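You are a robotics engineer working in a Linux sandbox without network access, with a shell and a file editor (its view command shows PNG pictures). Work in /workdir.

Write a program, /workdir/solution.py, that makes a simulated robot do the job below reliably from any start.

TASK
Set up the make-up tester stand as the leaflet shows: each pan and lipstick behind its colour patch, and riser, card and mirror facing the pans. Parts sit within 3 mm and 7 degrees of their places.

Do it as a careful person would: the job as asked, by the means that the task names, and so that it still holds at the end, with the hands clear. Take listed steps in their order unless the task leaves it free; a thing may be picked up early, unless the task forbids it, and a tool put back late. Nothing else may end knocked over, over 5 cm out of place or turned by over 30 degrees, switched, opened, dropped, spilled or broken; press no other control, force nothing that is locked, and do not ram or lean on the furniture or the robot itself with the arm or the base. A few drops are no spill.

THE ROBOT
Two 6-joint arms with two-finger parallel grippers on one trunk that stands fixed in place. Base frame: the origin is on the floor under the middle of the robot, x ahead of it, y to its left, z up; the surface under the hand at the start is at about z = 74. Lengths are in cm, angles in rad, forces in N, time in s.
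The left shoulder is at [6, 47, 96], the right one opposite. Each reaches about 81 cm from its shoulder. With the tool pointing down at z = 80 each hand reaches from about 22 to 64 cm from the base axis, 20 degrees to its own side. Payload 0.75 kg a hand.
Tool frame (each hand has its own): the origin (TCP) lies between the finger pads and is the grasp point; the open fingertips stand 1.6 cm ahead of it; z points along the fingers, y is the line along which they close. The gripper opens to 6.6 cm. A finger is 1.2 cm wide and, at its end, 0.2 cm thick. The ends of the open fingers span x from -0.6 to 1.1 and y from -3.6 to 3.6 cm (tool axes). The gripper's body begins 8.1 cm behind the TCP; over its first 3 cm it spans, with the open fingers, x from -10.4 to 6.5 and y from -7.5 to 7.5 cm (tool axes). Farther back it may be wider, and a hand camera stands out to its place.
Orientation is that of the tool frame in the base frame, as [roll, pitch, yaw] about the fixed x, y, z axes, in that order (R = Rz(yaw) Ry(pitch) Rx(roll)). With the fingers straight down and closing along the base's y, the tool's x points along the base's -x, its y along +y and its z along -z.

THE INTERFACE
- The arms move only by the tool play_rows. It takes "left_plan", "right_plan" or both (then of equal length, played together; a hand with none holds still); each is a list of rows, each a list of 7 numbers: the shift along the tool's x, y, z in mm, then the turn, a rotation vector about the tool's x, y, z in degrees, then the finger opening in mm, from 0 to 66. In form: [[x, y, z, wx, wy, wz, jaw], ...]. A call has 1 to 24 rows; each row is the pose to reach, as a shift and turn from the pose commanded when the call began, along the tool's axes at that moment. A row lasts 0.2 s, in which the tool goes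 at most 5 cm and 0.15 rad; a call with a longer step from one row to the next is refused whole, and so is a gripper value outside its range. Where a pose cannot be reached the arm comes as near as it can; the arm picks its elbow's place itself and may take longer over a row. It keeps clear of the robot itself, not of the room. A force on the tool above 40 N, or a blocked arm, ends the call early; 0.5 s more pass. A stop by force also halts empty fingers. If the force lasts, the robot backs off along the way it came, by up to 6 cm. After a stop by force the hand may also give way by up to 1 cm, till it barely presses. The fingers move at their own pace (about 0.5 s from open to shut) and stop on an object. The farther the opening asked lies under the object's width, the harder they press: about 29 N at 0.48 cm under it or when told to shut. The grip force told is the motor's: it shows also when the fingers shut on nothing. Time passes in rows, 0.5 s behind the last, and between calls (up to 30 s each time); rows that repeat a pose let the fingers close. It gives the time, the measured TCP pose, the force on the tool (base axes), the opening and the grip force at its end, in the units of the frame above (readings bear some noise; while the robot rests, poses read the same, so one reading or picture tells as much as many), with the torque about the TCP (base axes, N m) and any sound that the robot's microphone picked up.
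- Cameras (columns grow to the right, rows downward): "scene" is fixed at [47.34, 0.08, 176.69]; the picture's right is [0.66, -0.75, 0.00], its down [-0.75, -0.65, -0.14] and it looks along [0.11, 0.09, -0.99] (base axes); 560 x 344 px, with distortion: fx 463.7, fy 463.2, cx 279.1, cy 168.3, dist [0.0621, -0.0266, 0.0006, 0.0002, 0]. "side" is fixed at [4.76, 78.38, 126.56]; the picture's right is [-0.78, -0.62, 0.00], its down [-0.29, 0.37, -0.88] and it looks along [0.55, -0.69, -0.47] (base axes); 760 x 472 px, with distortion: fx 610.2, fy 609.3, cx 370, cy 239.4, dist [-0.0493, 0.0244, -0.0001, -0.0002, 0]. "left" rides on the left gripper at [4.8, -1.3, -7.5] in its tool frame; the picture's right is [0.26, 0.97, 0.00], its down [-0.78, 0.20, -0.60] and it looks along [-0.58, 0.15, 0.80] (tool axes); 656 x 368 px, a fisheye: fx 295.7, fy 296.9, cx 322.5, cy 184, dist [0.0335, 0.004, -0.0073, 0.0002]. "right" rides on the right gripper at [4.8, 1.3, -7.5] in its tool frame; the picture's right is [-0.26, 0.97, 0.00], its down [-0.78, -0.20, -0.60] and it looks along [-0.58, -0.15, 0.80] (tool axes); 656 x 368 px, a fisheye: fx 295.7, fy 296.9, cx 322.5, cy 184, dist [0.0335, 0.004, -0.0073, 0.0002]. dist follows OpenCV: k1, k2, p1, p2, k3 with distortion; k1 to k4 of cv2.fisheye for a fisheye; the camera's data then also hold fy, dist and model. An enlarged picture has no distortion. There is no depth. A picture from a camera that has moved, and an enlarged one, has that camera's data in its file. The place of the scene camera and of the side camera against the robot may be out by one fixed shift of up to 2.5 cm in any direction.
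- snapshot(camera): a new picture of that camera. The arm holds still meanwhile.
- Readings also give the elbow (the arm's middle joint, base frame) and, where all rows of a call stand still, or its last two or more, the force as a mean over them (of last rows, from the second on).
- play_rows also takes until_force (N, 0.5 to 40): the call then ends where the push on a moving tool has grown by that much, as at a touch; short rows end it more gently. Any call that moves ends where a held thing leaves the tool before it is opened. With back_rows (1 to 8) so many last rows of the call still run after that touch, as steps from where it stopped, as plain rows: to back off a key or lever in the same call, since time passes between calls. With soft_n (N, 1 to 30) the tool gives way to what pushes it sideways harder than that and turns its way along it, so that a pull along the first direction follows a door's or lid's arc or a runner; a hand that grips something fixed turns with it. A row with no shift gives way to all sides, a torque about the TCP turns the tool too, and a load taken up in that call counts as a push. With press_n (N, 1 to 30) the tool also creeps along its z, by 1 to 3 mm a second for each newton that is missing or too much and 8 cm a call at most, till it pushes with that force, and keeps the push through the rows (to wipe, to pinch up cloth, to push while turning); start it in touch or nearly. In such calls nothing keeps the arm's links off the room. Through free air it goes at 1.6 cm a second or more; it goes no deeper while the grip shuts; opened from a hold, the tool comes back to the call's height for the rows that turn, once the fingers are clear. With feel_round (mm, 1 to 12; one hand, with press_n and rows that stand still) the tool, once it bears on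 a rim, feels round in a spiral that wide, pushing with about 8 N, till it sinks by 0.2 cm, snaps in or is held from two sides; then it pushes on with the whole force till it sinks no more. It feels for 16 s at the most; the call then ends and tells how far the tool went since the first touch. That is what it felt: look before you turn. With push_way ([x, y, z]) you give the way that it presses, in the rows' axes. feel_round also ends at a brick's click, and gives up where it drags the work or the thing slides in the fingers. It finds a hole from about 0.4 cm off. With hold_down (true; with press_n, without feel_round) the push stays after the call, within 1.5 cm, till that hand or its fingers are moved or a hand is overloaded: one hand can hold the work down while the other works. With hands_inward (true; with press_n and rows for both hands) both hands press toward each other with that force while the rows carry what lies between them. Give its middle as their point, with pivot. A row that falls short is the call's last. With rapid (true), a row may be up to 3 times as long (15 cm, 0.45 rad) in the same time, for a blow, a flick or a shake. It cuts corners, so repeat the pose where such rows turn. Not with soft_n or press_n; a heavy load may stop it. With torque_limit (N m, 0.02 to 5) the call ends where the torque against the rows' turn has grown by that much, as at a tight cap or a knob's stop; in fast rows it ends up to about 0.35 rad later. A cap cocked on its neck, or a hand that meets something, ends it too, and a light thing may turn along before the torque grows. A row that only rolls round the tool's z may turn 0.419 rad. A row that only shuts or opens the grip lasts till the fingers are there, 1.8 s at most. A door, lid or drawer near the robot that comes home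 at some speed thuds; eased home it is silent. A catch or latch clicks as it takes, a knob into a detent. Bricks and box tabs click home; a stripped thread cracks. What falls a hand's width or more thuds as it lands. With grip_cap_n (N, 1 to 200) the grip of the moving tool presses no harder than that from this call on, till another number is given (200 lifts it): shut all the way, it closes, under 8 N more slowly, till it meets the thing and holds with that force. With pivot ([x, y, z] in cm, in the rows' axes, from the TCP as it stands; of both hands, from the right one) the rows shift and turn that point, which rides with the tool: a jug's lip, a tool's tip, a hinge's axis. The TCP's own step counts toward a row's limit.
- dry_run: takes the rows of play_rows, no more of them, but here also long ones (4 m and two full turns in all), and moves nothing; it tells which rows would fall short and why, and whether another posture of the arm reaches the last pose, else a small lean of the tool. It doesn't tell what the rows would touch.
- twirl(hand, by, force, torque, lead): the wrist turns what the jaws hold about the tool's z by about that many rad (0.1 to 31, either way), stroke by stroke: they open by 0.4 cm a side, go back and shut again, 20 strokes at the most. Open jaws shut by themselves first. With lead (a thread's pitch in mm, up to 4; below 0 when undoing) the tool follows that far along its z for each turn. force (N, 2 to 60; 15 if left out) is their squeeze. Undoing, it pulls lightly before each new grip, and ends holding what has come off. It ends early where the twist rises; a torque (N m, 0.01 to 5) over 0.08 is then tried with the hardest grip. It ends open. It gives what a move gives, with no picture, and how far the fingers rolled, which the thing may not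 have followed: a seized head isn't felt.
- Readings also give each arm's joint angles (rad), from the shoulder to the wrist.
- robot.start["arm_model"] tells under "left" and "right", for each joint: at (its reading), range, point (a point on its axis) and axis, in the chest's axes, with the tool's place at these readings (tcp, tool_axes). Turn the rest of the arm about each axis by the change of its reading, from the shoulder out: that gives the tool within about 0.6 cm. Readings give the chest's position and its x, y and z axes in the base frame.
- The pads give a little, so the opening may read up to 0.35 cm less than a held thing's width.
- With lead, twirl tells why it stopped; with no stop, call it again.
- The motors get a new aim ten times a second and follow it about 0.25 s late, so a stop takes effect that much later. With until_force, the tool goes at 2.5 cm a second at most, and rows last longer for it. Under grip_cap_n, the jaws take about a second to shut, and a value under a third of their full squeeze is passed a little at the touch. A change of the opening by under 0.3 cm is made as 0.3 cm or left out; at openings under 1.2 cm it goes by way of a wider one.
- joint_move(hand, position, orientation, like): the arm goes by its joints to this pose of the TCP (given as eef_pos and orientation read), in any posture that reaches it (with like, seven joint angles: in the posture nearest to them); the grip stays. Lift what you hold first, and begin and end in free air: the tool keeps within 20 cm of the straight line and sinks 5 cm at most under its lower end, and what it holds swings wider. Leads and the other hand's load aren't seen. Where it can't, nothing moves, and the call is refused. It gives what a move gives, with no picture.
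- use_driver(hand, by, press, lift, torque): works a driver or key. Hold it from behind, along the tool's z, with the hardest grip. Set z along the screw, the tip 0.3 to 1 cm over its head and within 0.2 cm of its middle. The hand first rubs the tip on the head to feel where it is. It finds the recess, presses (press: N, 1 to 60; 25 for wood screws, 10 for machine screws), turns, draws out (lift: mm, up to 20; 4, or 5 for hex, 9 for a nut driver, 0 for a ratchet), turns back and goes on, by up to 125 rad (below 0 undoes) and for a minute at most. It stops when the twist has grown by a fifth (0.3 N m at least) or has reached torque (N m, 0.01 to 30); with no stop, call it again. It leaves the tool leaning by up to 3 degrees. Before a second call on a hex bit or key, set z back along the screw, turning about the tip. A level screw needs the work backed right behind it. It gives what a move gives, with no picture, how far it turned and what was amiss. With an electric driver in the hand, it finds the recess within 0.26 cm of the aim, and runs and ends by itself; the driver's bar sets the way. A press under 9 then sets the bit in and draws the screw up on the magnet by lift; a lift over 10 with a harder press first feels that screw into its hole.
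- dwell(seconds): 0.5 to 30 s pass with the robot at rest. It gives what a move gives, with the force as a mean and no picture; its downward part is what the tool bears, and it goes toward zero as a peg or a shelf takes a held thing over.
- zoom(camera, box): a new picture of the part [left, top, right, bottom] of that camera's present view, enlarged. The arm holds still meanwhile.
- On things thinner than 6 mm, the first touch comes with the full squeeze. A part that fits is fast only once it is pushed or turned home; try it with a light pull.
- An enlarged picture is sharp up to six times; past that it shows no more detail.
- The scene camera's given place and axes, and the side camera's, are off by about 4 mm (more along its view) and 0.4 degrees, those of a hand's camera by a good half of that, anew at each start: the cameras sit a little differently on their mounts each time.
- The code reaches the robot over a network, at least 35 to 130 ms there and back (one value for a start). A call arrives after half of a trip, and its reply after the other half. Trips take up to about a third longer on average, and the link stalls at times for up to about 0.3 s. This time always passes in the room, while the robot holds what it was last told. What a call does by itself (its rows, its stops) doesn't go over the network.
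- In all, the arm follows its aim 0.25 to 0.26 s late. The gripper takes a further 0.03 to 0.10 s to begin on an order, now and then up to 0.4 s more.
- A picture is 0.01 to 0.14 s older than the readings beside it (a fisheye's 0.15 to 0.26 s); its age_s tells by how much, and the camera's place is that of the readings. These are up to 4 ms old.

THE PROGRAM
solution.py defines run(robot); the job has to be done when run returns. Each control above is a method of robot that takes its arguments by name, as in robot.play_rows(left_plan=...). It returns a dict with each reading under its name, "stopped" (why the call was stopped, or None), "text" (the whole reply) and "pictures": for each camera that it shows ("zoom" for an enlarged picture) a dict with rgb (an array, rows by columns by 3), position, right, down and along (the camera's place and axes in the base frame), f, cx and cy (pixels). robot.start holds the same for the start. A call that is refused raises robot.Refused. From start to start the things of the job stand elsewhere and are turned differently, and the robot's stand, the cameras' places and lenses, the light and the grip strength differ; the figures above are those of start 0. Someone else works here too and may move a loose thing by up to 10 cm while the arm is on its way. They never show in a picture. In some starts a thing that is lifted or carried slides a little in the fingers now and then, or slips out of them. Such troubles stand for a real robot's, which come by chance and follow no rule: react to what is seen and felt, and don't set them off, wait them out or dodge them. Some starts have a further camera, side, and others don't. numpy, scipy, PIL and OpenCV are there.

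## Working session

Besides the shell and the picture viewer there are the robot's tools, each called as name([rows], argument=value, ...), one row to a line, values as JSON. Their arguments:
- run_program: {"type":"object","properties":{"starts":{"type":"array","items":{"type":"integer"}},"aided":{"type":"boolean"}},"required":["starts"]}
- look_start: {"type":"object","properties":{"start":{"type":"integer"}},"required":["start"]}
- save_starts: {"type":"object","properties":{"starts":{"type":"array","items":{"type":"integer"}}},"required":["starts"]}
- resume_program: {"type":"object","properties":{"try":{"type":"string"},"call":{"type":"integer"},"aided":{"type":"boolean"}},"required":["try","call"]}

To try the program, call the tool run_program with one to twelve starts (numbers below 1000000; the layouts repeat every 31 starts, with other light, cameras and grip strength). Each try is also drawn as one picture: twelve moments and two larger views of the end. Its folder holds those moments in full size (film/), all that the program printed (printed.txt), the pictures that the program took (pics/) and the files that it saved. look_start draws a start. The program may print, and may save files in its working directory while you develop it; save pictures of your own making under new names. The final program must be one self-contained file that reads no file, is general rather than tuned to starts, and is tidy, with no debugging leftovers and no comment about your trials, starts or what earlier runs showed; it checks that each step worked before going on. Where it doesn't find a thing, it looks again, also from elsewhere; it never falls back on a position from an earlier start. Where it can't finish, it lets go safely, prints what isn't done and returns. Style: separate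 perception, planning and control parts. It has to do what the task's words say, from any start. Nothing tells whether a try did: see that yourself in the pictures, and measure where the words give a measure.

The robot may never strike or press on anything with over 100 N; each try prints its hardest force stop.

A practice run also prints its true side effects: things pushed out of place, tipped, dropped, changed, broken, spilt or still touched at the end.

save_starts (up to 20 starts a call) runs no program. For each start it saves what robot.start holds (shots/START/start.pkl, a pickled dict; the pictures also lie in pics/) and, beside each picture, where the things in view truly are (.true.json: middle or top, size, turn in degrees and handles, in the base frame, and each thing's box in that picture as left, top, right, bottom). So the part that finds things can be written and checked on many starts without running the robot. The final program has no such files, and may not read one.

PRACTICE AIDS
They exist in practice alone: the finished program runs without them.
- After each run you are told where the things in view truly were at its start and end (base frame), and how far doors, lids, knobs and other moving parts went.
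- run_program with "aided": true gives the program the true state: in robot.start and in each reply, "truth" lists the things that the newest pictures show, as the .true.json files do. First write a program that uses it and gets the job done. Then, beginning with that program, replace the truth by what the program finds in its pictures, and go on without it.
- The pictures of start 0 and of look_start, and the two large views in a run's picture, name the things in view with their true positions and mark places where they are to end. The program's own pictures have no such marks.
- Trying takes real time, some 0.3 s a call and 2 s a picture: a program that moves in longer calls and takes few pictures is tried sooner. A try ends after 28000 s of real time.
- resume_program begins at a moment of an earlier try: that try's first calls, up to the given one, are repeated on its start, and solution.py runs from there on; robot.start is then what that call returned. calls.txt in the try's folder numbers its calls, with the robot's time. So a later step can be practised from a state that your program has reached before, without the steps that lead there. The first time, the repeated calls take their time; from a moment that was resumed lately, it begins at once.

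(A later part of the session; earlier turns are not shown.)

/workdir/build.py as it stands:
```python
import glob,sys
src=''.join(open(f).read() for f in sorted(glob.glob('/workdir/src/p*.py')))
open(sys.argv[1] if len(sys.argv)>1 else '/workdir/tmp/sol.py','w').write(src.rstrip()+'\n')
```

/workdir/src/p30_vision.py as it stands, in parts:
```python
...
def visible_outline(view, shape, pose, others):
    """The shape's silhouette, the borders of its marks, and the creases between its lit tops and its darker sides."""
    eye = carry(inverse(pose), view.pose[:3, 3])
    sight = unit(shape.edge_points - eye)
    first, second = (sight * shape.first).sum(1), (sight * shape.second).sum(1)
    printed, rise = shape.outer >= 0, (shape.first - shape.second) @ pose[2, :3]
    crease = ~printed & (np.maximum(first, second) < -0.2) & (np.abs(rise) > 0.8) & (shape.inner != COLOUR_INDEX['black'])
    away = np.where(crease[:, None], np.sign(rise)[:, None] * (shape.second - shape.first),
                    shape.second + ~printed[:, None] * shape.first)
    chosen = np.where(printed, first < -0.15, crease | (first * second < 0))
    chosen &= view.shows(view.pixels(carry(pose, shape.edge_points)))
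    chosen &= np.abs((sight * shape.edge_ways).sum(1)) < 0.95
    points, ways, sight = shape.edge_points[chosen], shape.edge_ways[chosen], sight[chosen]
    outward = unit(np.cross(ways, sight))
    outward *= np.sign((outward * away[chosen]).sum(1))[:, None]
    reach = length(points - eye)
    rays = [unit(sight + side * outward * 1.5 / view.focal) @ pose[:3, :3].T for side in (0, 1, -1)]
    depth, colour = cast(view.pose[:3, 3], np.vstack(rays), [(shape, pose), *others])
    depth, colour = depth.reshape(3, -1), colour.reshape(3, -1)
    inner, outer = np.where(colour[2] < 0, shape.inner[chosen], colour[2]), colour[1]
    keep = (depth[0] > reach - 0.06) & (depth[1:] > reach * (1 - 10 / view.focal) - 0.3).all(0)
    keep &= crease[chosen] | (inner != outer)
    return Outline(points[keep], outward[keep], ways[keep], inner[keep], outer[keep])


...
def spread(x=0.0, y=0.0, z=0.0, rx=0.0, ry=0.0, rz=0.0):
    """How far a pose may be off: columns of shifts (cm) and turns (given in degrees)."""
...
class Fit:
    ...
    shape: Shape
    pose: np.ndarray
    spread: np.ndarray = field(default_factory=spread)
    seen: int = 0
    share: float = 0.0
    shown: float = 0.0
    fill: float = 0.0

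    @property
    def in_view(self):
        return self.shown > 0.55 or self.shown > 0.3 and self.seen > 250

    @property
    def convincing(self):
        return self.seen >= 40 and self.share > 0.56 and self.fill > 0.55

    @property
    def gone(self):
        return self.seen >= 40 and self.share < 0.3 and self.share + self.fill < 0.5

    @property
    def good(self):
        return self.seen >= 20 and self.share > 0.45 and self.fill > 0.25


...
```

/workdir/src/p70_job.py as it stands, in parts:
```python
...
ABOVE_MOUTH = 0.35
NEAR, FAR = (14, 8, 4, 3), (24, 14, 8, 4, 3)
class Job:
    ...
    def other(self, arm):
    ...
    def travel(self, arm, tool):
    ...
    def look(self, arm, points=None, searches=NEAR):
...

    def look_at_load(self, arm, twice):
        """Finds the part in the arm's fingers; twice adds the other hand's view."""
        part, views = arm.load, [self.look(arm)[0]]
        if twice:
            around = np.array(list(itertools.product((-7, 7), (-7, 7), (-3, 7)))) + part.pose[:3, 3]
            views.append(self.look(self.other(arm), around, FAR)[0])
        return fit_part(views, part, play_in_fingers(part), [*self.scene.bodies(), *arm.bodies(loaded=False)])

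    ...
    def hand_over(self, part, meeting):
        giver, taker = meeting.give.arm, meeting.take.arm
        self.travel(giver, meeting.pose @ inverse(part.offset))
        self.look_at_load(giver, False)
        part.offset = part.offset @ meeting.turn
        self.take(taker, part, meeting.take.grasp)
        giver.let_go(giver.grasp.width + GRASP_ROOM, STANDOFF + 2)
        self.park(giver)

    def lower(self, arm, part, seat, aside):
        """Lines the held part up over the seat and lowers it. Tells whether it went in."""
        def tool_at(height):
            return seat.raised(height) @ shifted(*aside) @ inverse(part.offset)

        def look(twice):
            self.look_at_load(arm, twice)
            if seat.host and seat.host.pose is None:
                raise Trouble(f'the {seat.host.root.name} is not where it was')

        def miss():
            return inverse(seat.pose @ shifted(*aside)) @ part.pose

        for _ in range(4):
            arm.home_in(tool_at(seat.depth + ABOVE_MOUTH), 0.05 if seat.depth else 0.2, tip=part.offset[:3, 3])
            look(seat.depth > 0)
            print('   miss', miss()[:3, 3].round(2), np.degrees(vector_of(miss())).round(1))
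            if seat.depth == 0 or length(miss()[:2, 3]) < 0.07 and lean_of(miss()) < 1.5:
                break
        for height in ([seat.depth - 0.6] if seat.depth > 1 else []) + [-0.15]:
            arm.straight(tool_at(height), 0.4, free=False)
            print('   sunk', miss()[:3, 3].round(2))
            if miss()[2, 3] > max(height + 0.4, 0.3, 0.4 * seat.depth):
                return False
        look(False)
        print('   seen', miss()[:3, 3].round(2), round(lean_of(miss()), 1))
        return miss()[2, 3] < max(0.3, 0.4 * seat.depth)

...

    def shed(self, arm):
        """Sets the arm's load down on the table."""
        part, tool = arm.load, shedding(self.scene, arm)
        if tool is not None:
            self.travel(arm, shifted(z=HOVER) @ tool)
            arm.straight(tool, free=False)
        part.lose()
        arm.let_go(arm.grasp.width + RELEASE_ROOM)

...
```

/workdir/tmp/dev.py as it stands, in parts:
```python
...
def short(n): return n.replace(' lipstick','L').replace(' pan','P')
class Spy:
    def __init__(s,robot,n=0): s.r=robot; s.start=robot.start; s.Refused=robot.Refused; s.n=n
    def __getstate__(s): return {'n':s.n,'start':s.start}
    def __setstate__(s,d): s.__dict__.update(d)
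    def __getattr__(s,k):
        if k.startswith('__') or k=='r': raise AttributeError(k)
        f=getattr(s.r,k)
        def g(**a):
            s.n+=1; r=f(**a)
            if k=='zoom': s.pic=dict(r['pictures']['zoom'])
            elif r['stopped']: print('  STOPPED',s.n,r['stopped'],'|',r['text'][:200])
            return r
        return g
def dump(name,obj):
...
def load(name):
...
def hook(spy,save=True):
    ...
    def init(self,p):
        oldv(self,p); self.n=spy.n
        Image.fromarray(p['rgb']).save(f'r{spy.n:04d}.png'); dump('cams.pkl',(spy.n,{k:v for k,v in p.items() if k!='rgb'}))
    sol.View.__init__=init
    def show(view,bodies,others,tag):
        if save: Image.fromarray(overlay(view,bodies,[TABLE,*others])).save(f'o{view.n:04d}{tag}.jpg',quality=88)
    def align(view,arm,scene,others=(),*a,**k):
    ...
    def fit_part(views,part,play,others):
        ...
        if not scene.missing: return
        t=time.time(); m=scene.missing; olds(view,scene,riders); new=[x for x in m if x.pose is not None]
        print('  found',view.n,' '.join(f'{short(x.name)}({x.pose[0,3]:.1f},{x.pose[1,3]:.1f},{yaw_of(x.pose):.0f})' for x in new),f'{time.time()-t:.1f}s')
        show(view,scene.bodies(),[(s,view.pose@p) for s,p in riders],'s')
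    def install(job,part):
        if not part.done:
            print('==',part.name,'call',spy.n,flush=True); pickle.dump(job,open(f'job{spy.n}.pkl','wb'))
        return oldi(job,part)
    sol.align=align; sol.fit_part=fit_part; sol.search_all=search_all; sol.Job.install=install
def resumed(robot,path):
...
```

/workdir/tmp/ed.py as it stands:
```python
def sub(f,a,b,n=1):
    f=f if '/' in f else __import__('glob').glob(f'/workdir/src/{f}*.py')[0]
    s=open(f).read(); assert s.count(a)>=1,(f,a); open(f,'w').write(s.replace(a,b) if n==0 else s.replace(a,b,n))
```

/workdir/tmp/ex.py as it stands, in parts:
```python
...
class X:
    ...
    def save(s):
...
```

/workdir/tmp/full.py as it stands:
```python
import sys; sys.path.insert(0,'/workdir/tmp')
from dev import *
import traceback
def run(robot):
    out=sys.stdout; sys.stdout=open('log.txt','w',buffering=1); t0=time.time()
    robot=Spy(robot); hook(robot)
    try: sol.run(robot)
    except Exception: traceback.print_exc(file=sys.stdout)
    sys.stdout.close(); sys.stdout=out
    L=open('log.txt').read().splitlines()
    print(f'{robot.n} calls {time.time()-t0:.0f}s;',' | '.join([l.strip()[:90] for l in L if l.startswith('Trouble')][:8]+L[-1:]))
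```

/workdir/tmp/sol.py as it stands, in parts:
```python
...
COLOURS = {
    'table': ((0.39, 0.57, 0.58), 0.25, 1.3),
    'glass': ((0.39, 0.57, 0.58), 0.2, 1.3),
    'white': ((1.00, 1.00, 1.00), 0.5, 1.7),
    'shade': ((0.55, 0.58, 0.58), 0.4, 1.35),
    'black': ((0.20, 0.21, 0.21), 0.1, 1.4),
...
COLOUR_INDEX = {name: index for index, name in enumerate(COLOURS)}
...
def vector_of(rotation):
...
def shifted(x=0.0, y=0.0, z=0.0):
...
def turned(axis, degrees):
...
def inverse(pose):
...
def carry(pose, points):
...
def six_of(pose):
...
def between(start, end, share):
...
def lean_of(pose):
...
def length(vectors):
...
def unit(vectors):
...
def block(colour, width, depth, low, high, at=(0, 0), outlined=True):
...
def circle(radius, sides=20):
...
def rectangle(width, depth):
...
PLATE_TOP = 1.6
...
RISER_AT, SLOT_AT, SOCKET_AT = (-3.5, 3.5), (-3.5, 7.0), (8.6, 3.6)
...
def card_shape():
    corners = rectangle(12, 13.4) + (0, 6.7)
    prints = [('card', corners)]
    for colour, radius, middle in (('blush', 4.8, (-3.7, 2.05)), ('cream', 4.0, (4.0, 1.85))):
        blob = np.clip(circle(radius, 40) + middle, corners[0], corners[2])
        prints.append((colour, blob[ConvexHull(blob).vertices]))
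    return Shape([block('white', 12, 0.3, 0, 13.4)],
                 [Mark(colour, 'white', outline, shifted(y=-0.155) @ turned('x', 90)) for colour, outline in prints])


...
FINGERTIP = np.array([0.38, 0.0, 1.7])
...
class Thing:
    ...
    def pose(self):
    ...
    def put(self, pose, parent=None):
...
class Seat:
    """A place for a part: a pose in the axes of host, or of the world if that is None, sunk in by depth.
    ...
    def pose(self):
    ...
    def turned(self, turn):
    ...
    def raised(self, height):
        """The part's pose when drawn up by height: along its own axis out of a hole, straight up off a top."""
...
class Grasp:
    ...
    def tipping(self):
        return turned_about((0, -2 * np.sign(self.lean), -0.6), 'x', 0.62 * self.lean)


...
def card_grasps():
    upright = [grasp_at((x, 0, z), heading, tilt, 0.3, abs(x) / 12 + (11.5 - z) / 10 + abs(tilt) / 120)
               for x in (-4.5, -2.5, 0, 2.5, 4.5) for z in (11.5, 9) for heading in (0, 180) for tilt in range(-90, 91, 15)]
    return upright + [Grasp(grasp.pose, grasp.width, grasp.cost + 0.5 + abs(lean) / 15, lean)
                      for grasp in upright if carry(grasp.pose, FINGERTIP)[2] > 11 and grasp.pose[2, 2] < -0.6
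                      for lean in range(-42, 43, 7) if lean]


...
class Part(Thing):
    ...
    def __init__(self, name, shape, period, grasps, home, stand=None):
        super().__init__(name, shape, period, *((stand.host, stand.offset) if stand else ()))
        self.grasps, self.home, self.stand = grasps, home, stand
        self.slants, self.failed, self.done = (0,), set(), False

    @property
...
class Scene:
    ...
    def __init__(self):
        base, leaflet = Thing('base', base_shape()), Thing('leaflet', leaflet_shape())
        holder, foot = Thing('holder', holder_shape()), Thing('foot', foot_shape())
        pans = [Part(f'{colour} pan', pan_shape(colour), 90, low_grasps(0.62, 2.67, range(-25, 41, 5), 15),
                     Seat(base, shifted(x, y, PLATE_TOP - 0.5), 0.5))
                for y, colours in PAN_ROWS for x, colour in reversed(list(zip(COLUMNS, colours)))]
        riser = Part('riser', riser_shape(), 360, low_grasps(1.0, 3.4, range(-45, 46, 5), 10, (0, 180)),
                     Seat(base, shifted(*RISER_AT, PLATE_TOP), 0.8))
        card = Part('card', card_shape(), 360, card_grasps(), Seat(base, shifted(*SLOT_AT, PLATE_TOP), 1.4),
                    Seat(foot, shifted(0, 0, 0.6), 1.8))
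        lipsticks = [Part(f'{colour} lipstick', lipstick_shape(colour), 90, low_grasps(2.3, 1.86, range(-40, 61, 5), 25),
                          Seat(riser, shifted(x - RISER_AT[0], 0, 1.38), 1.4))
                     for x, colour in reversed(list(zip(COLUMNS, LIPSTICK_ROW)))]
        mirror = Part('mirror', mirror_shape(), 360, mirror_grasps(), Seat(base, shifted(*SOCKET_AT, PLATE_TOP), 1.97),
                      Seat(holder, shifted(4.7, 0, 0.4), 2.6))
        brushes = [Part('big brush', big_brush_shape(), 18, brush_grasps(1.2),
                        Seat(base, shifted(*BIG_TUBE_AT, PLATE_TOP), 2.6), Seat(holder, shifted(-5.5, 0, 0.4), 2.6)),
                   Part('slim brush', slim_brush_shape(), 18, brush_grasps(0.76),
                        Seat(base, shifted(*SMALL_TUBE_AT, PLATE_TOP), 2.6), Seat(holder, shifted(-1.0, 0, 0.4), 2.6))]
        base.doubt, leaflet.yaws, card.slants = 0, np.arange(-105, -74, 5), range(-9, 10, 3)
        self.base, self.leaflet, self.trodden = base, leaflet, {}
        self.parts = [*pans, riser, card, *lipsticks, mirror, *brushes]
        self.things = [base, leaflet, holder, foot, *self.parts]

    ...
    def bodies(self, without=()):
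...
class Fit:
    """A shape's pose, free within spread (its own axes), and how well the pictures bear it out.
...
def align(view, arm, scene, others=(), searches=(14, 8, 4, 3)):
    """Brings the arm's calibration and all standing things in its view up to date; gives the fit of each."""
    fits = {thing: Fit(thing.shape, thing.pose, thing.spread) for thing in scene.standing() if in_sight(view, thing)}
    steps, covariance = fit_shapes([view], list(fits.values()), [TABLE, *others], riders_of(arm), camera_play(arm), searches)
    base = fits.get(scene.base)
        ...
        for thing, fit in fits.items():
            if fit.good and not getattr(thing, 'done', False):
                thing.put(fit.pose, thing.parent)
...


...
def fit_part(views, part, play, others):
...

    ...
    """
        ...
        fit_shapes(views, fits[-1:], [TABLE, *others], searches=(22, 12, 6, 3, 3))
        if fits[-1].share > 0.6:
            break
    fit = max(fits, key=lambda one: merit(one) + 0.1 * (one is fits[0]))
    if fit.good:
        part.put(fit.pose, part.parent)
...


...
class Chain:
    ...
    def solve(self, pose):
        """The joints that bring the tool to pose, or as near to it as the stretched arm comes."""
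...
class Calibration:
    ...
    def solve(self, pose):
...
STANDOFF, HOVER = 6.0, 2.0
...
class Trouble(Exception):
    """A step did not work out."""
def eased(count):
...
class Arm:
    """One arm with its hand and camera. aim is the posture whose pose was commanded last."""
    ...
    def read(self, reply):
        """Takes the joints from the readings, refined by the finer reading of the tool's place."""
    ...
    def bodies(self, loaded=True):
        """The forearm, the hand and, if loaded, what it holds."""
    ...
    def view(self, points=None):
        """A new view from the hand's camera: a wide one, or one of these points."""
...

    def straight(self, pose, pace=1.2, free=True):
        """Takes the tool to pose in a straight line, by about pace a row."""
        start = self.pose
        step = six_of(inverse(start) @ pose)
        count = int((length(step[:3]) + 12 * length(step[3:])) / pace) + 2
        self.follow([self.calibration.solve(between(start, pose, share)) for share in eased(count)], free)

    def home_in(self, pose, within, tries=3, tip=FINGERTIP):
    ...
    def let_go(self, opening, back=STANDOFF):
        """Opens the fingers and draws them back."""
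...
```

View /workdir/tmp/m.png

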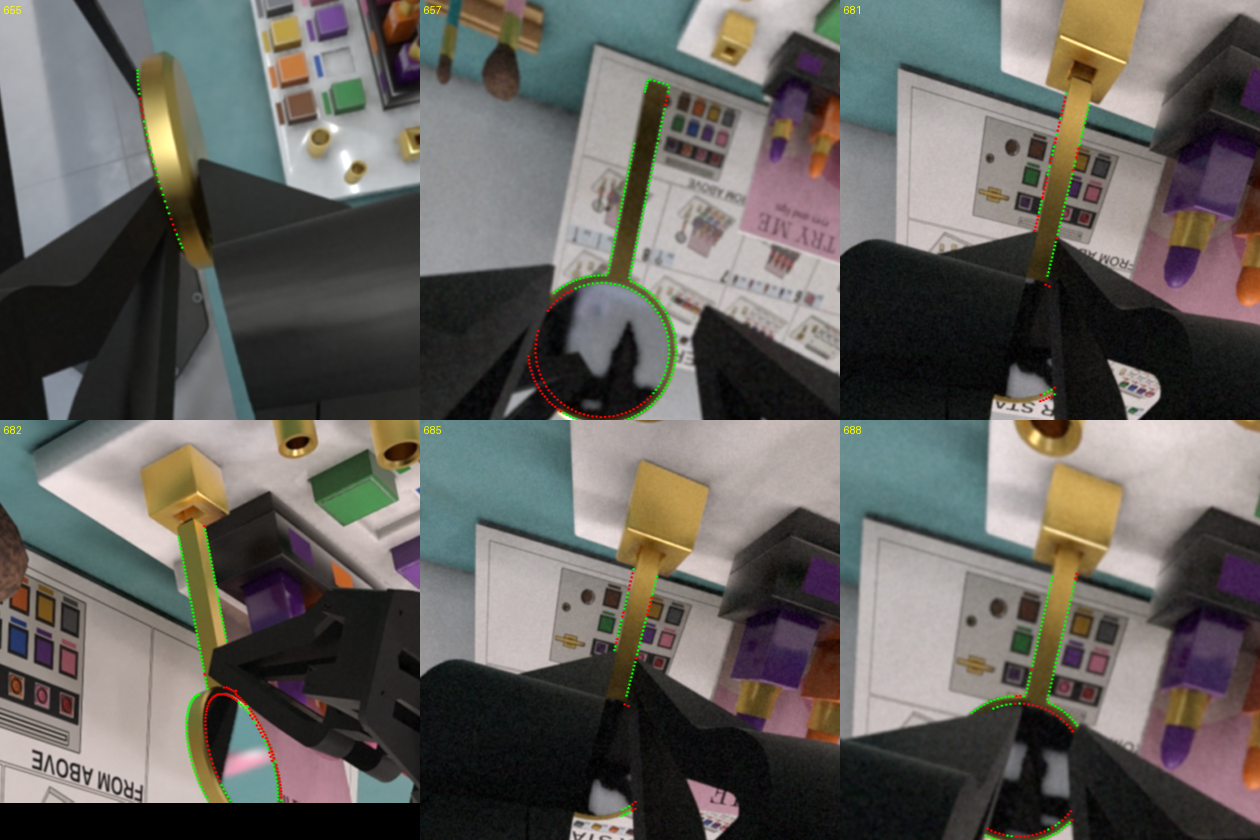

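```bash
cd /workdir && python3 - <<'EOF'
import sys,re; sys.path.insert(0,'tmp')
from ed import sub
# card model
sub('p20','corners = rectangle(12, 13.4) + (0, 6.7)','corners = rectangle(12, 13) + (0, 6.5)')
sub('p20',"('blush', 4.8, (-3.7, 2.05)), ('cream', 4.0, (4.0, 1.85))","('blush', 4.85, (-3.65, 1.65)), ('cream', 4.05, (4.05, 1.35))")
sub('p20',"block('white', 12, 0.3, 0, 13.4)","block('white', 12, 0.3, 0, 13)")
sub('p25','abs(x) / 12 + (11.5 - z) / 10','abs(x) / 12 + (11.1 - z) / 10')
sub('p25','for z in (11.5, 9)','for z in (11.1, 8.6)')
sub('p25','(0, -2 * np.sign(self.lean), -0.6)','(0, -2 * np.sign(self.lean), -1)')
sub('p25',"Seat(base, shifted(*SLOT_AT, PLATE_TOP), 1.4),\n                    Seat(foot, shifted(0, 0, 0.6), 1.8))","Seat(base, shifted(*SLOT_AT, 2.0), 1.0),\n                    Seat(foot, shifted(0, 0, 1.0), 1.4))")
sub('p25',"Seat(base, shifted(*SOCKET_AT, PLATE_TOP), 1.97)","Seat(base, shifted(*SOCKET_AT, 1.8), 1.77)")
# fits
sub('p30',"return self.seen >= 20 and self.share > 0.45 and self.fill > 0.25","return self.seen >= 20 and self.fill > 0.25 and self.share > min(0.45, 0.68 - 0.45 * self.fill)")
sub('p30',"crease = ~printed & (np.maximum(first, second) < -0.2) & (np.abs(rise) > 0.8) & (shape.inner != COLOUR_INDEX['black'])",
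 "crease = ~printed & (np.maximum(first, second) < -0.2) & (np.abs(rise) > 0.8) & ~CREASELESS[shape.inner]")
sub('p30',"PALE = ","CREASELESS = np.isin(list(COLOURS), ['black', 'brass'])\nPALE = ")
sub('p38',"if fits[-1].share > 0.6:","if fits[-1].share > max(0.42, 0.85 - 0.5 * fits[-1].fill):")
sub('p38',"Fit(thing.shape, thing.pose, thing.spread) for","Fit(thing.shape, thing.expected, thing.spread) for")
sub('p38',"if fit.good and not getattr(thing, 'done', False):","if fit.good:")
sub('p25','''    @property
    def root(self):''','''    @property
    def expected(self):
        """The pose from which a fit starts."""
        return self.pose

    @property
    def root(self):''')
sub('p25','''        self.slants, self.failed, self.done = (0,), set(), False
''','''        self.slants, self.failed, self.seated = (0,), set(), None

    @property
    def done(self):
        return self.seated is not None and self.parent is self.home.host

    @property
    def expected(self):
        return self.seated.pose if self.done else self.pose
''')
s=open('src/p70_job.py').read()
a=s.index('    def lower(self'); b=s.index('    def shed(self')
s=s[:a]+'''    def line_up(self, arm, part, seat):
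        """Brings the held part just over the seat, in steps from above so that the joints keep their way."""
        for _ in range(3):
            for height in (1.1, 0.7, ABOVE_MOUTH)[not seat.depth:]:
                arm.straight(seat.raised(seat.depth + height) @ inverse(part.offset))
            if not seat.depth:
                return
            self.look_at_load(arm, seat)
            miss = inverse(seat.pose) @ part.pose
            print('   miss', miss[:3, 3].round(2), np.degrees(vector_of(miss)).round(1))
            if length(miss[:2, 3]) < 0.16 and length(vector_of(miss)) < 0.035:
                return
            arm.straight(seat.raised(seat.depth + 1.5) @ inverse(part.offset))

    def lower(self, arm, part, seat):
        """Lowers the lined-up part; where it bears on the rim, slides it about with a light touch. Tells whether it went in."""
        def press(aside, *heights):
            arm.glide([seat.raised(height) @ shifted(*aside) @ inverse(part.offset) for height in heights], 0.3, False)
            miss = (inverse(seat.pose) @ part.pose)[:3, 3]
            print('   sunk', np.round(aside, 2), miss.round(2))
            return miss[:2], miss[2]

        entered = max(seat.depth - 0.55, -0.12)
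        aside, (place, height) = np.zeros(2), press((0, 0), seat.depth + 0.1, entered)
        toward = unit(carry(inverse(seat.pose), arm.chain.shoulder)[:2])
        for wanted in ([0.05 * toward, *(circle(0.2, 5) @ [toward, toward[::-1] * (-1, 1)])] if seat.depth else ()):
            if height < seat.depth - 0.29:
                break
            aside = aside + wanted - place
            aside = wanted + (aside - wanted) / max(length(aside - wanted) / 0.3, 1)
            place, height = press(aside, entered)
        if seat.depth > 0.6 and height < seat.depth - 0.29:
            place, height = press(0.6 * place, -0.15)
        if part.name == 'mirror':
            press(place, -0.6), press(place, -1.2), press(place, 0.1)
        return height < min(max(0.25, 0.45 * seat.depth), 0.5)

    def set_down(self, part, stop):
        """Brings the held part to the seat and lets go of it there."""
        arm, seat = stop.arm, stop.seat
        self.travel(arm, seat.raised(seat.depth + HOVER) @ inverse(part.offset))
        self.look_at_load(arm, seat)
        slide = part.offset @ stop.grasp.pose
        if length(vector_of(slide)) > 0.15 or length(carry(slide, FINGERTIP) - FINGERTIP) > 0.6:
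            raise Trouble(f'the {part.name} has slid in the fingers')
        try:
            for _ in range(4):
                self.line_up(arm, part, seat)
                if self.lower(arm, part, seat) and (not part.stand or self.is_in(arm, part, seat)):
                    break
                arm.straight(shifted(z=seat.depth + 1.5 - (part.pose - seat.pose)[2, 3]) @ arm.pose)
                self.look_at_load(arm, seat)
            else:
                part.failed.add((arm, arm.grasp))
                raise Trouble(f'the {part.name} did not go in')
        except Trouble:
            arm.straight(shifted(z=seat.depth + HOVER) @ arm.pose)
            raise
        upright = min(part.turns, key=lambda turn: length(vector_of(inverse(part.home.pose @ turn) @ seat.pose)))
        part.seated = part.home.turned(upright) if seat.host is part.home.host else None
        part.put(seat.pose, seat.host)
        arm.let_go(stop.opening)
        if part.done:
            self.check_seats([part], [self.look(arm)[0], self.watch(self.other(arm), part)])

    def is_in(self, arm, part, seat):
        """Looks whether the held part is in its hole."""
        self.look_at_load(arm, seat)
        miss = inverse(seat.pose) @ part.pose
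        print('   seen', miss[:3, 3].round(2), np.degrees(vector_of(miss)).round(1))
        return miss[2, 3] < 0.5 * seat.depth and lean_of(miss) < 5

    def check_seats(self, parts, views):
        """Judges from these views whether parts that were let go at their places sit there."""
        hands = [body for arm in self.arms for body in arm.bodies()]
        for part in parts:
            if part.done:
                part.put(part.expected, part.parent)
                fit = fit_part(views, part, spread(0.15, 0.15, 0.2, 3, 3, 3 * (part.period > 45)), [*self.scene.bodies([part]), *hands])
                miss = inverse(part.expected) @ part.pose
                print('   left', part.name, miss[:3, 3].round(2), np.degrees(vector_of(miss)).round(1), f'{fit.share:.2f} {fit.fill:.2f}')
                part.doubt = 0.1

'''+s[b:]
s=s.replace('''    def look_at_load(self, arm, twice):
        """Finds the part in the arm's fingers; twice adds the other hand's view."""
        part, views = arm.load, [self.look(arm)[0]]
        if twice:
            around = np.array(list(itertools.product((-7, 7), (-7, 7), (-3, 7)))) + part.pose[:3, 3]
            views.append(self.look(self.other(arm), around, FAR)[0])
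        return''','''    def watch(self, arm, part):
        """A close view of a part on or over the base from an arm that is parked."""
        around = np.array(list(itertools.product((-7, 7), (-7, 7), (-3, 7)))) + part.place
        return self.look(arm, around, FAR)[0]

    def look_at_load(self, arm, seat=None):
        """Finds the part in the arm's fingers; over a hole, with the other hand's camera too."""
        part, views = arm.load, [self.look(arm)[0]]
        if seat and seat.host:
            views.append(self.watch(self.other(arm), part))
            if seat.host.pose is None:
                raise Trouble(f'the {seat.host.root.name} is not where it was')
        return''')
s=s.replace("self.look_at_load(giver, False)","self.look_at_load(giver)")
open('src/p70_job.py','w').write(s)
sub('p60','''    def straight(self, pose, pace=1.2, free=True):
        """Takes the tool to pose in a straight line, by about pace a row."""
        start = self.pose
        step = six_of(inverse(start) @ pose)
        count = int((length(step[:3]) + 12 * length(step[3:])) / pace) + 2
        self.follow([self.calibration.solve(between(start, pose, share)) for share in eased(count)], free)
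''','''    def glide(self, poses, pace=1.2, free=True):
        """Takes the tool through these poses in straight lines, by about pace a row."""
        path = []
        for start, end in zip([self.pose, *poses], poses):
            step = six_of(inverse(start) @ end)
            count = int((length(step[:3]) + 12 * length(step[3:])) / pace) + 2
            path += [self.calibration.solve(between(start, end, share)) for share in eased(count)]
        self.follow(path, free)

    def straight(self, pose, pace=1.2, free=True):
        self.glide([pose], pace, free)
''')
# dev: timing + follow log
sub('tmp/dev.py',"s.n+=1; r=f(**a)","s.n+=1; t=time.time(); r=f(**a); TIMES[k]=TIMES.get(k,0)+time.time()-t; TIMES['n'+k]=TIMES.get('n'+k,0)+1")
sub('tmp/dev.py',"class Spy:","TIMES={}\nclass Spy:")
sub('tmp/dev.py',"r['text'][:200])","repr(r['text'][-200:]))")
sub('tmp/dev.py',"    sol.align=align;","""    oldf=sol.Arm.follow
    def follow(arm,path,free=True):
        rec=dict(n=spy.n+1,arm=arm.name,start=arm.joints,goal=np.array(path[-1]),before=arm.ways,free=free,rows=len(path),load=arm.load and arm.load.name,slack=arm.band.slack.copy())
        oldf(arm,path,free); rec.update(end=arm.joints,ways=arm.ways,state=arm.calibration.state.copy(),width=arm.width); dump('moves.pkl',rec)
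    sol.Arm.follow=follow
    sol.align=align;""")
sub('tmp/dev.py',"if save: Image.fromarray(overlay","if save and tag=='s': Image.fromarray(overlay")
sub('tmp/dev.py',".save(f'r{spy.n:04d}.png')",".save(f'r{spy.n:04d}.png',compress_level=1)")
sub('tmp/full.py',"print(f'{robot.n} calls {time.time()-t0:.0f}s;',","print(f'{robot.n} calls {time.time()-t0:.0f}s cpu {time.process_time():.0f}',{k:round(v) for k,v in TIMES.items()},")
EOF
grep -n "\.done" src/*.py; python3 build.py; cp tmp/full.py solution.py; df -h /workdir | tail -1; du -sh runs/017_start0; ls runs/017_start0 | grep -v "^[ro][0-9]" | head -30
```

```text
src/p25_things.py:144:        return self.seated.pose if self.done else self.pose
src/p38_look.py:63:        if thing.shape.marks and thing in scene.standing() and not thing.done:
src/p70_job.py:227:        if part.done:
src/p70_job.py:241:            if part.done:
src/p70_job.py:280:            if part.done or not getattr(part.home.host, 'done', True):
src/p70_job.py:310:    undone = [part.name for part in job.scene.parts if not part.done]
/dev/vda        252G  4.0G   78G   5% /
420M	runs/017_start0
calls.txt
cams.pkl
film
film.png
job121.pkl
job153.pkl
job179.pkl
job19.pkl
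job213.pkl
job246.pkl
job294.pkl
job333.pkl
job356.pkl
job433.pkl
job48.pkl
job491.pkl
job517.pkl
job619.pkl
job641.pkl
job688.pkl
job721.pkl
log.txt
looks.pkl
pics
printed.txt
solution.py
```

run_program(starts=[2,3,4,7,22,25])

```text
start 2: the program ran to its end; ended at 1135 s after 531 calls; force stops 0; side effects: ts rack tipped; picture: runs/019_start2/film.png
truly, at the start (base frame, cm): white tester base middle [48.7, 12.1, 76.1], turned -88.0 degrees; black lipstick riser middle [34.7, 14.2, 75.4], turned -88.0 degrees; blue eyeshadow pan middle [36.6, 27.7, 74.7], turned -113.0 degrees; grey eyeshadow pan middle [36.2, 35.2, 74.7], turned -123.0 degrees; brown eyeshadow pan middle [42.4, 32.4, 74.7], turned -72.0 degrees; pink eyeshadow pan middle [57.1, 44.5, 74.7], turned -53.0 degrees; orange eyeshadow pan middle [52.0, 29.0, 74.7], turned -113.0 degrees; green eyeshadow pan middle [49.3, 34.3, 74.7], turned -110.0 degrees; gold eyeshadow pan middle [57.1, 30.4, 74.7], turned -104.0 degrees; purple eyeshadow pan middle [49.0, 42.5, 74.7], turned -102.0 degrees; orange tester lipstick middle [35.9, -0.9, 77.7], turned -44.0 degrees; purple tester lipstick middle [35.1, -12.2, 77.7], turned -87.0 degrees; red tester lipstick middle [38.6, -5.8, 77.7], turned -123.0 degrees; pink tester lipstick middle [42.5, -15.4, 77.7], turned -108.0 degrees; big blusher brush middle [49.9, -9.1, 80.9], turned -93.0 degrees; slim eyeshadow brush middle [49.6, -13.5, 80.7], turned -93.0 degrees
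truly, at the end (base frame, cm): white tester base middle [48.7, 12.1, 76.1], turned -88.0 degrees; black lipstick riser middle [52.1, 15.7, 77.0], turned -88.0 degrees; blue eyeshadow pan middle [47.5, 13.6, 75.8], turned 92.0 degrees; grey eyeshadow pan middle [42.7, 21.3, 75.8], turned -88.0 degrees; brown eyeshadow pan middle [43.2, 9.4, 75.8], turned 92.0 degrees; pink eyeshadow pan middle [47.3, 21.5, 75.8], turned -176.0 degrees; orange eyeshadow pan middle [43.0, 13.4, 75.8], turned -177.0 degrees; green eyeshadow pan middle [47.7, 9.6, 75.8], turned 2.0 degrees; gold eyeshadow pan middle [42.9, 17.4, 75.8], turned 93.0 degrees; purple eyeshadow pan middle [47.4, 17.6, 75.8], turned -88.0 degrees; orange tester lipstick middle [52.2, 13.7, 80.6], turned -88.0 degrees; purple tester lipstick middle [52.3, 9.7, 80.6], turned 2.0 degrees; red tester lipstick middle [51.9, 21.7, 80.6], turned -178.0 degrees; pink tester lipstick middle [52.0, 17.7, 80.6], turned 2.0 degrees; big blusher brush middle [44.2, 5.1, 82.1], turned -16.0 degrees; slim eyeshadow brush middle [46.9, 1.7, 81.9], turned 2.0 degrees
531 calls 1106s cpu 261 {'zoom': 215, 'nzoom': 180, 'play_rows': 521, 'nplay_rows': 351} Trouble: the fingers missed the card. | Trouble: the card is not where it was. | Trouble: the card or its place was not found. | Trouble: the card or its place was not found. | Trouble: the card or its place was not found. | Trouble: the card or its place was not found. | Trouble: the card or its place was not found. | Trouble: the card or its place was not found. | Not in place: card.

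start 3: the program ran to its end; ended at 1240 s after 596 calls; force stops 0; side effects: none; picture: runs/019_start3/film.png
truly, at the start (base frame, cm): white tester base middle [53.6, 15.1, 76.1], turned -90.0 degrees; black lipstick riser middle [39.8, 11.7, 75.4], turned 104.0 degrees; blue eyeshadow pan middle [40.0, 31.4, 74.7], turned -53.0 degrees; grey eyeshadow pan middle [55.6, 44.3, 74.7], turned -87.0 degrees; brown eyeshadow pan middle [48.4, 31.3, 74.7], turned -134.0 degrees; pink eyeshadow pan middle [42.7, 37.9, 74.7], turned -63.0 degrees; orange eyeshadow pan middle [55.3, 31.9, 74.7], turned -111.0 degrees; green eyeshadow pan middle [49.4, 40.7, 74.7], turned 121.0 degrees; gold eyeshadow pan middle [61.3, 32.6, 74.7], turned -79.0 degrees; purple eyeshadow pan middle [62.1, 39.3, 74.7], turned -81.0 degrees; orange tester lipstick middle [40.9, -1.1, 77.7], turned -61.0 degrees; purple tester lipstick middle [43.1, -6.2, 77.7], turned -108.0 degrees; red tester lipstick middle [52.5, -0.7, 77.7], turned -96.0 degrees; pink tester lipstick middle [44.9, -2.0, 77.7], turned -89.0 degrees; big blusher brush middle [54.1, -8.3, 80.9], turned -83.0 degrees; slim eyeshadow brush middle [54.7, -12.7, 80.7], turned -83.0 degrees
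truly, at the end (base frame, cm): white tester base middle [53.6, 15.1, 76.1], turned -90.0 degrees; black lipstick riser middle [57.2, 18.5, 77.0], turned -90.0 degrees; blue eyeshadow pan middle [52.5, 16.5, 75.8], turned 0.0 degrees; grey eyeshadow pan middle [48.1, 24.6, 75.8], turned 180.0 degrees; brown eyeshadow pan middle [48.0, 12.6, 75.8], turned 0.0 degrees; pink eyeshadow pan middle [52.5, 24.6, 75.8], turned 90.0 degrees; orange eyeshadow pan middle [48.0, 16.6, 75.8], turned 180.0 degrees; green eyeshadow pan middle [52.5, 12.5, 75.8], turned 90.0 degrees; gold eyeshadow pan middle [48.0, 20.6, 75.8], turned -180.0 degrees; purple eyeshadow pan middle [52.6, 20.6, 75.8], turned -180.0 degrees; orange tester lipstick middle [57.2, 16.5, 80.6], turned -1.0 degrees; purple tester lipstick middle [57.1, 12.5, 80.6], turned 0.0 degrees; red tester lipstick middle [57.2, 24.5, 80.6], turned -90.0 degrees; pink tester lipstick middle [57.2, 20.5, 80.6], turned -1.0 degrees; big blusher brush middle [48.8, 8.3, 82.1], turned -38.0 degrees; slim eyeshadow brush middle [51.3, 4.8, 81.9], turned -20.0 degrees
596 calls 1252s cpu 321 {'zoom': 237, 'nzoom': 206, 'play_rows': 580, 'nplay_rows': 390} Trouble: the card is not where it was. | Trouble: the card or its place was not found. | Trouble: the card or its place was not found. | Trouble: the card or its place was not found. | Trouble: the card or its place was not found. | Trouble: the card or its place was not found. | Trouble: the card or its place was not found. | Trouble: the card or its place was not found. | Not in place: card.

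start 4: the program ran to its end; ended at 964 s after 511 calls; force stops 0; side effects: none; picture: runs/019_start4/film.png
truly, at the start (base frame, cm): white tester base middle [54.6, 13.4, 76.1], turned -97.0 degrees; black lipstick riser middle [39.0, 9.4, 75.4], turned -91.0 degrees; blue eyeshadow pan middle [40.6, 28.5, 74.7], turned 115.0 degrees; grey eyeshadow pan middle [44.4, 40.7, 74.7], turned -62.0 degrees; brown eyeshadow pan middle [46.1, 30.7, 74.7], turned -97.0 degrees; pink eyeshadow pan middle [54.7, 42.9, 74.7], turned -94.0 degrees; orange eyeshadow pan middle [51.2, 33.3, 74.7], turned -101.0 degrees; green eyeshadow pan middle [53.7, 38.1, 74.7], turned -76.0 degrees; gold eyeshadow pan middle [57.3, 30.3, 74.7], turned -72.0 degrees; purple eyeshadow pan middle [59.9, 35.5, 74.7], turned -91.0 degrees; orange tester lipstick middle [42.8, -3.5, 77.7], turned -58.0 degrees; purple tester lipstick middle [40.8, -13.7, 77.7], turned -61.0 degrees; red tester lipstick middle [49.9, -3.0, 77.7], turned -83.0 degrees; pink tester lipstick middle [48.3, -15.9, 77.7], turned -112.0 degrees; big blusher brush middle [55.7, -8.0, 80.9], turned -84.0 degrees; slim eyeshadow brush middle [56.2, -12.4, 80.7], turned -84.0 degrees
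truly, at the end (base frame, cm): white tester base middle [54.6, 13.4, 76.1], turned -97.0 degrees; black lipstick riser middle [58.5, 16.5, 77.0], turned -97.0 degrees; blue eyeshadow pan middle [53.7, 15.0, 75.8], turned -6.0 degrees; grey eyeshadow pan middle [50.2, 23.5, 75.8], turned -97.0 degrees; brown eyeshadow pan middle [48.7, 11.5, 75.8], turned -7.0 degrees; pink eyeshadow pan middle [54.6, 23.0, 75.8], turned 173.0 degrees; orange eyeshadow pan middle [49.2, 15.6, 75.8], turned 83.0 degrees; green eyeshadow pan middle [53.2, 11.1, 75.8], turned -7.0 degrees; gold eyeshadow pan middle [49.7, 19.6, 75.8], turned 173.0 degrees; purple eyeshadow pan middle [54.1, 19.0, 75.8], turned 174.0 degrees; orange tester lipstick middle [58.3, 14.5, 80.6], turned -7.0 degrees; purple tester lipstick middle [57.8, 10.5, 80.6], turned -7.0 degrees; red tester lipstick middle [59.2, 22.4, 80.6], turned -7.0 degrees; pink tester lipstick middle [58.8, 18.4, 80.6], turned -7.0 degrees; big blusher brush middle [49.1, 7.2, 82.1], turned -44.0 degrees; slim eyeshadow brush middle [51.1, 3.3, 81.9], turned -82.0 degrees
511 calls 1010s cpu 226 {'zoom': 212, 'nzoom': 183, 'play_rows': 461, 'nplay_rows': 328} Trouble: the card has slid in the fingers. | All parts are in place.

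start 7: the program ran to its end; ended at 1019 s after 518 calls; force stops 0; side effects: none; picture: runs/019_start7/film.png
truly, at the start (base frame, cm): white tester base middle [50.8, 12.0, 76.1], turned -88.0 degrees; black lipstick riser middle [37.8, 5.7, 75.4], turned -96.0 degrees; blue eyeshadow pan middle [39.0, 30.8, 74.7], turned 66.0 degrees; grey eyeshadow pan middle [35.1, 25.6, 74.7], turned -91.0 degrees; brown eyeshadow pan middle [44.5, 27.7, 74.7], turned -81.0 degrees; pink eyeshadow pan middle [40.8, 39.5, 74.7], turned -126.0 degrees; orange eyeshadow pan middle [50.3, 31.9, 74.7], turned -33.0 degrees; green eyeshadow pan middle [50.8, 42.0, 74.7], turned 136.0 degrees; gold eyeshadow pan middle [58.5, 32.1, 74.7], turned -101.0 degrees; purple eyeshadow pan middle [57.2, 41.1, 74.7], turned -168.0 degrees; orange tester lipstick middle [37.0, -7.1, 77.7], turned -89.0 degrees; purple tester lipstick middle [36.6, -12.9, 77.7], turned -68.0 degrees; red tester lipstick middle [43.1, -4.6, 77.7], turned -80.0 degrees; pink tester lipstick middle [42.0, -8.9, 77.7], turned -80.0 degrees; big blusher brush middle [52.0, -7.9, 80.9], turned -84.0 degrees; slim eyeshadow brush middle [52.5, -12.4, 80.7], turned -84.0 degrees
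truly, at the end (base frame, cm): white tester base middle [50.8, 12.0, 76.1], turned -88.0 degrees; black lipstick riser middle [54.1, 15.7, 77.0], turned -88.0 degrees; blue eyeshadow pan middle [49.7, 13.5, 75.8], turned 93.0 degrees; grey eyeshadow pan middle [44.8, 21.3, 75.8], turned 92.0 degrees; brown eyeshadow pan middle [45.3, 9.2, 75.8], turned 93.0 degrees; pink eyeshadow pan middle [49.4, 21.4, 75.8], turned -88.0 degrees; orange eyeshadow pan middle [45.2, 13.3, 75.8], turned -177.0 degrees; green eyeshadow pan middle [49.8, 9.5, 75.8], turned 93.0 degrees; gold eyeshadow pan middle [45.0, 17.3, 75.8], turned -178.0 degrees; purple eyeshadow pan middle [49.5, 17.5, 75.8], turned -177.0 degrees; orange tester lipstick middle [54.2, 13.6, 80.6], turned 2.0 degrees; purple tester lipstick middle [54.4, 9.7, 80.6], turned 3.0 degrees; red tester lipstick middle [53.9, 21.7, 80.6], turned 3.0 degrees; pink tester lipstick middle [54.1, 17.6, 80.6], turned 2.0 degrees; big blusher brush middle [46.4, 5.0, 82.1], turned -16.0 degrees; slim eyeshadow brush middle [49.0, 1.5, 81.9], turned -11.0 degrees
518 calls 1027s cpu 225 {'zoom': 212, 'nzoom': 181, 'play_rows': 488, 'nplay_rows': 337} Trouble: the card has slid in the fingers. | All parts are in place.

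start 22: the program ran to its end; ended at 1064 s after 549 calls; force stops 0; side effects: none; picture: runs/019_start22/film.png
truly, at the start (base frame, cm): white tester base middle [57.0, 13.8, 76.1], turned -90.0 degrees; black lipstick riser middle [41.4, 10.3, 75.4], turned -79.0 degrees; blue eyeshadow pan middle [42.4, 30.9, 74.7], turned -94.0 degrees; grey eyeshadow pan middle [41.6, 41.2, 74.7], turned -103.0 degrees; brown eyeshadow pan middle [42.5, 25.7, 74.7], turned -43.0 degrees; pink eyeshadow pan middle [48.8, 29.8, 74.7], turned -84.0 degrees; orange eyeshadow pan middle [57.4, 29.3, 74.7], turned -99.0 degrees; green eyeshadow pan middle [57.3, 38.9, 74.7], turned -66.0 degrees; gold eyeshadow pan middle [62.0, 30.0, 74.7], turned -92.0 degrees; purple eyeshadow pan middle [67.0, 42.1, 74.7], turned -64.0 degrees; orange tester lipstick middle [40.9, -7.4, 77.7], turned 6.0 degrees; purple tester lipstick middle [50.9, -16.5, 77.7], turned 7.0 degrees; red tester lipstick middle [45.9, -7.6, 77.7], turned -95.0 degrees; pink tester lipstick middle [41.6, -3.2, 77.7], turned -76.0 degrees; big blusher brush middle [58.6, -9.0, 80.9], turned -103.0 degrees; slim eyeshadow brush middle [57.6, -13.4, 80.7], turned -103.0 degrees
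truly, at the end (base frame, cm): white tester base middle [57.0, 13.7, 76.1], turned -89.0 degrees; black lipstick riser middle [60.5, 17.3, 77.0], turned -89.0 degrees; blue eyeshadow pan middle [55.9, 15.3, 75.8], turned 91.0 degrees; grey eyeshadow pan middle [51.3, 23.2, 75.8], turned 91.0 degrees; brown eyeshadow pan middle [51.4, 11.2, 75.8], turned -89.0 degrees; pink eyeshadow pan middle [55.8, 23.3, 75.8], turned 91.0 degrees; orange eyeshadow pan middle [51.4, 15.2, 75.8], turned -179.0 degrees; green eyeshadow pan middle [55.9, 11.3, 75.8], turned -89.0 degrees; gold eyeshadow pan middle [51.4, 19.2, 75.8], turned -180.0 degrees; purple eyeshadow pan middle [55.8, 19.3, 75.8], turned -179.0 degrees; orange tester lipstick middle [60.5, 15.3, 80.6], turned 91.0 degrees; purple tester lipstick middle [60.6, 11.3, 80.6], turned 91.0 degrees; red tester lipstick middle [60.4, 23.3, 80.6], turned -89.0 degrees; pink tester lipstick middle [60.5, 19.3, 80.6], turned 1.0 degrees; big blusher brush middle [52.3, 6.9, 82.1], turned -69.0 degrees; slim eyeshadow brush middle [55.0, 3.4, 81.9], turned -52.0 degrees
549 calls 1073s cpu 213 {'zoom': 210, 'nzoom': 182, 'play_rows': 545, 'nplay_rows': 367} Trouble: the fingers missed the card. | All parts are in place.

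start 25: the program ran to its end; ended at 72 s after 17 calls; force stops 0; side effects: none; picture: runs/019_start25/film.png
truly, at the start (base frame, cm): white tester base middle [49.5, 12.2, 76.1], turned 92.0 degrees; black lipstick riser middle [36.9, 9.1, 75.4], turned -90.0 degrees; blue eyeshadow pan middle [36.4, 26.3, 74.7], turned -84.0 degrees; grey eyeshadow pan middle [34.8, 35.8, 74.7], turned 114.0 degrees; brown eyeshadow pan middle [44.3, 30.5, 74.7], turned -63.0 degrees; pink eyeshadow pan middle [54.6, 43.6, 74.7], turned -108.0 degrees; orange eyeshadow pan middle [50.1, 32.7, 74.7], turned 43.0 degrees; green eyeshadow pan middle [44.5, 42.0, 74.7], turned -73.0 degrees; gold eyeshadow pan middle [57.0, 31.1, 74.7], turned -104.0 degrees; purple eyeshadow pan middle [63.7, 39.2, 74.7], turned -74.0 degrees; orange tester lipstick middle [37.5, -6.1, 77.7], turned -87.0 degrees; purple tester lipstick middle [47.6, -4.5, 77.7], turned -89.0 degrees; red tester lipstick middle [43.5, -4.4, 77.7], turned -81.0 degrees; pink tester lipstick middle [38.0, -14.1, 77.7], turned -56.0 degrees; big blusher brush middle [51.5, -9.4, 80.9], turned -91.0 degrees; slim eyeshadow brush middle [51.4, -13.9, 80.7], turned -91.0 degrees
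truly, at the end (base frame, cm): white tester base middle [49.5, 12.2, 76.1], turned 92.0 degrees; black lipstick riser middle [36.9, 9.1, 75.4], turned -90.0 degrees; blue eyeshadow pan middle [36.4, 26.3, 74.7], turned -84.0 degrees; grey eyeshadow pan middle [34.8, 35.8, 74.7], turned 114.0 degrees; brown eyeshadow pan middle [44.3, 30.5, 74.7], turned -63.0 degrees; pink eyeshadow pan middle [54.6, 43.6, 74.7], turned -108.0 degrees; orange eyeshadow pan middle [50.1, 32.7, 74.7], turned 43.0 degrees; green eyeshadow pan middle [44.5, 42.0, 74.7], turned -73.0 degrees; gold eyeshadow pan middle [57.0, 31.1, 74.7], turned -104.0 degrees; purple eyeshadow pan middle [63.7, 39.2, 74.7], turned -74.0 degrees; orange tester lipstick middle [37.5, -6.1, 77.7], turned -87.0 degrees; purple tester lipstick middle [47.6, -4.5, 77.7], turned -89.0 degrees; red tester lipstick middle [43.5, -4.4, 77.7], turned -81.0 degrees; pink tester lipstick middle [38.0, -14.1, 77.7], turned -56.0 degrees; big blusher brush middle [51.5, -9.4, 80.9], turned -91.0 degrees; slim eyeshadow brush middle [51.4, -13.9, 80.7], turned -91.0 degrees
17 calls 135s cpu 47 {'zoom': 7, 'nzoom': 7, 'play_rows': 23, 'nplay_rows': 10} Not in place: green pan, blue pan, purple pan, pink pan, brown pan, orange pan, gold pan, grey pan, riser, card, purple lipstick, orange lipstick, rose lipstick, red lipstick, mirror, big brush, slim brush.
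```

```bash
cd /workdir; ls runs | tail -7
```

```text
018_start0
019_start2
019_start22
019_start25
019_start3
019_start4
019_start7
```

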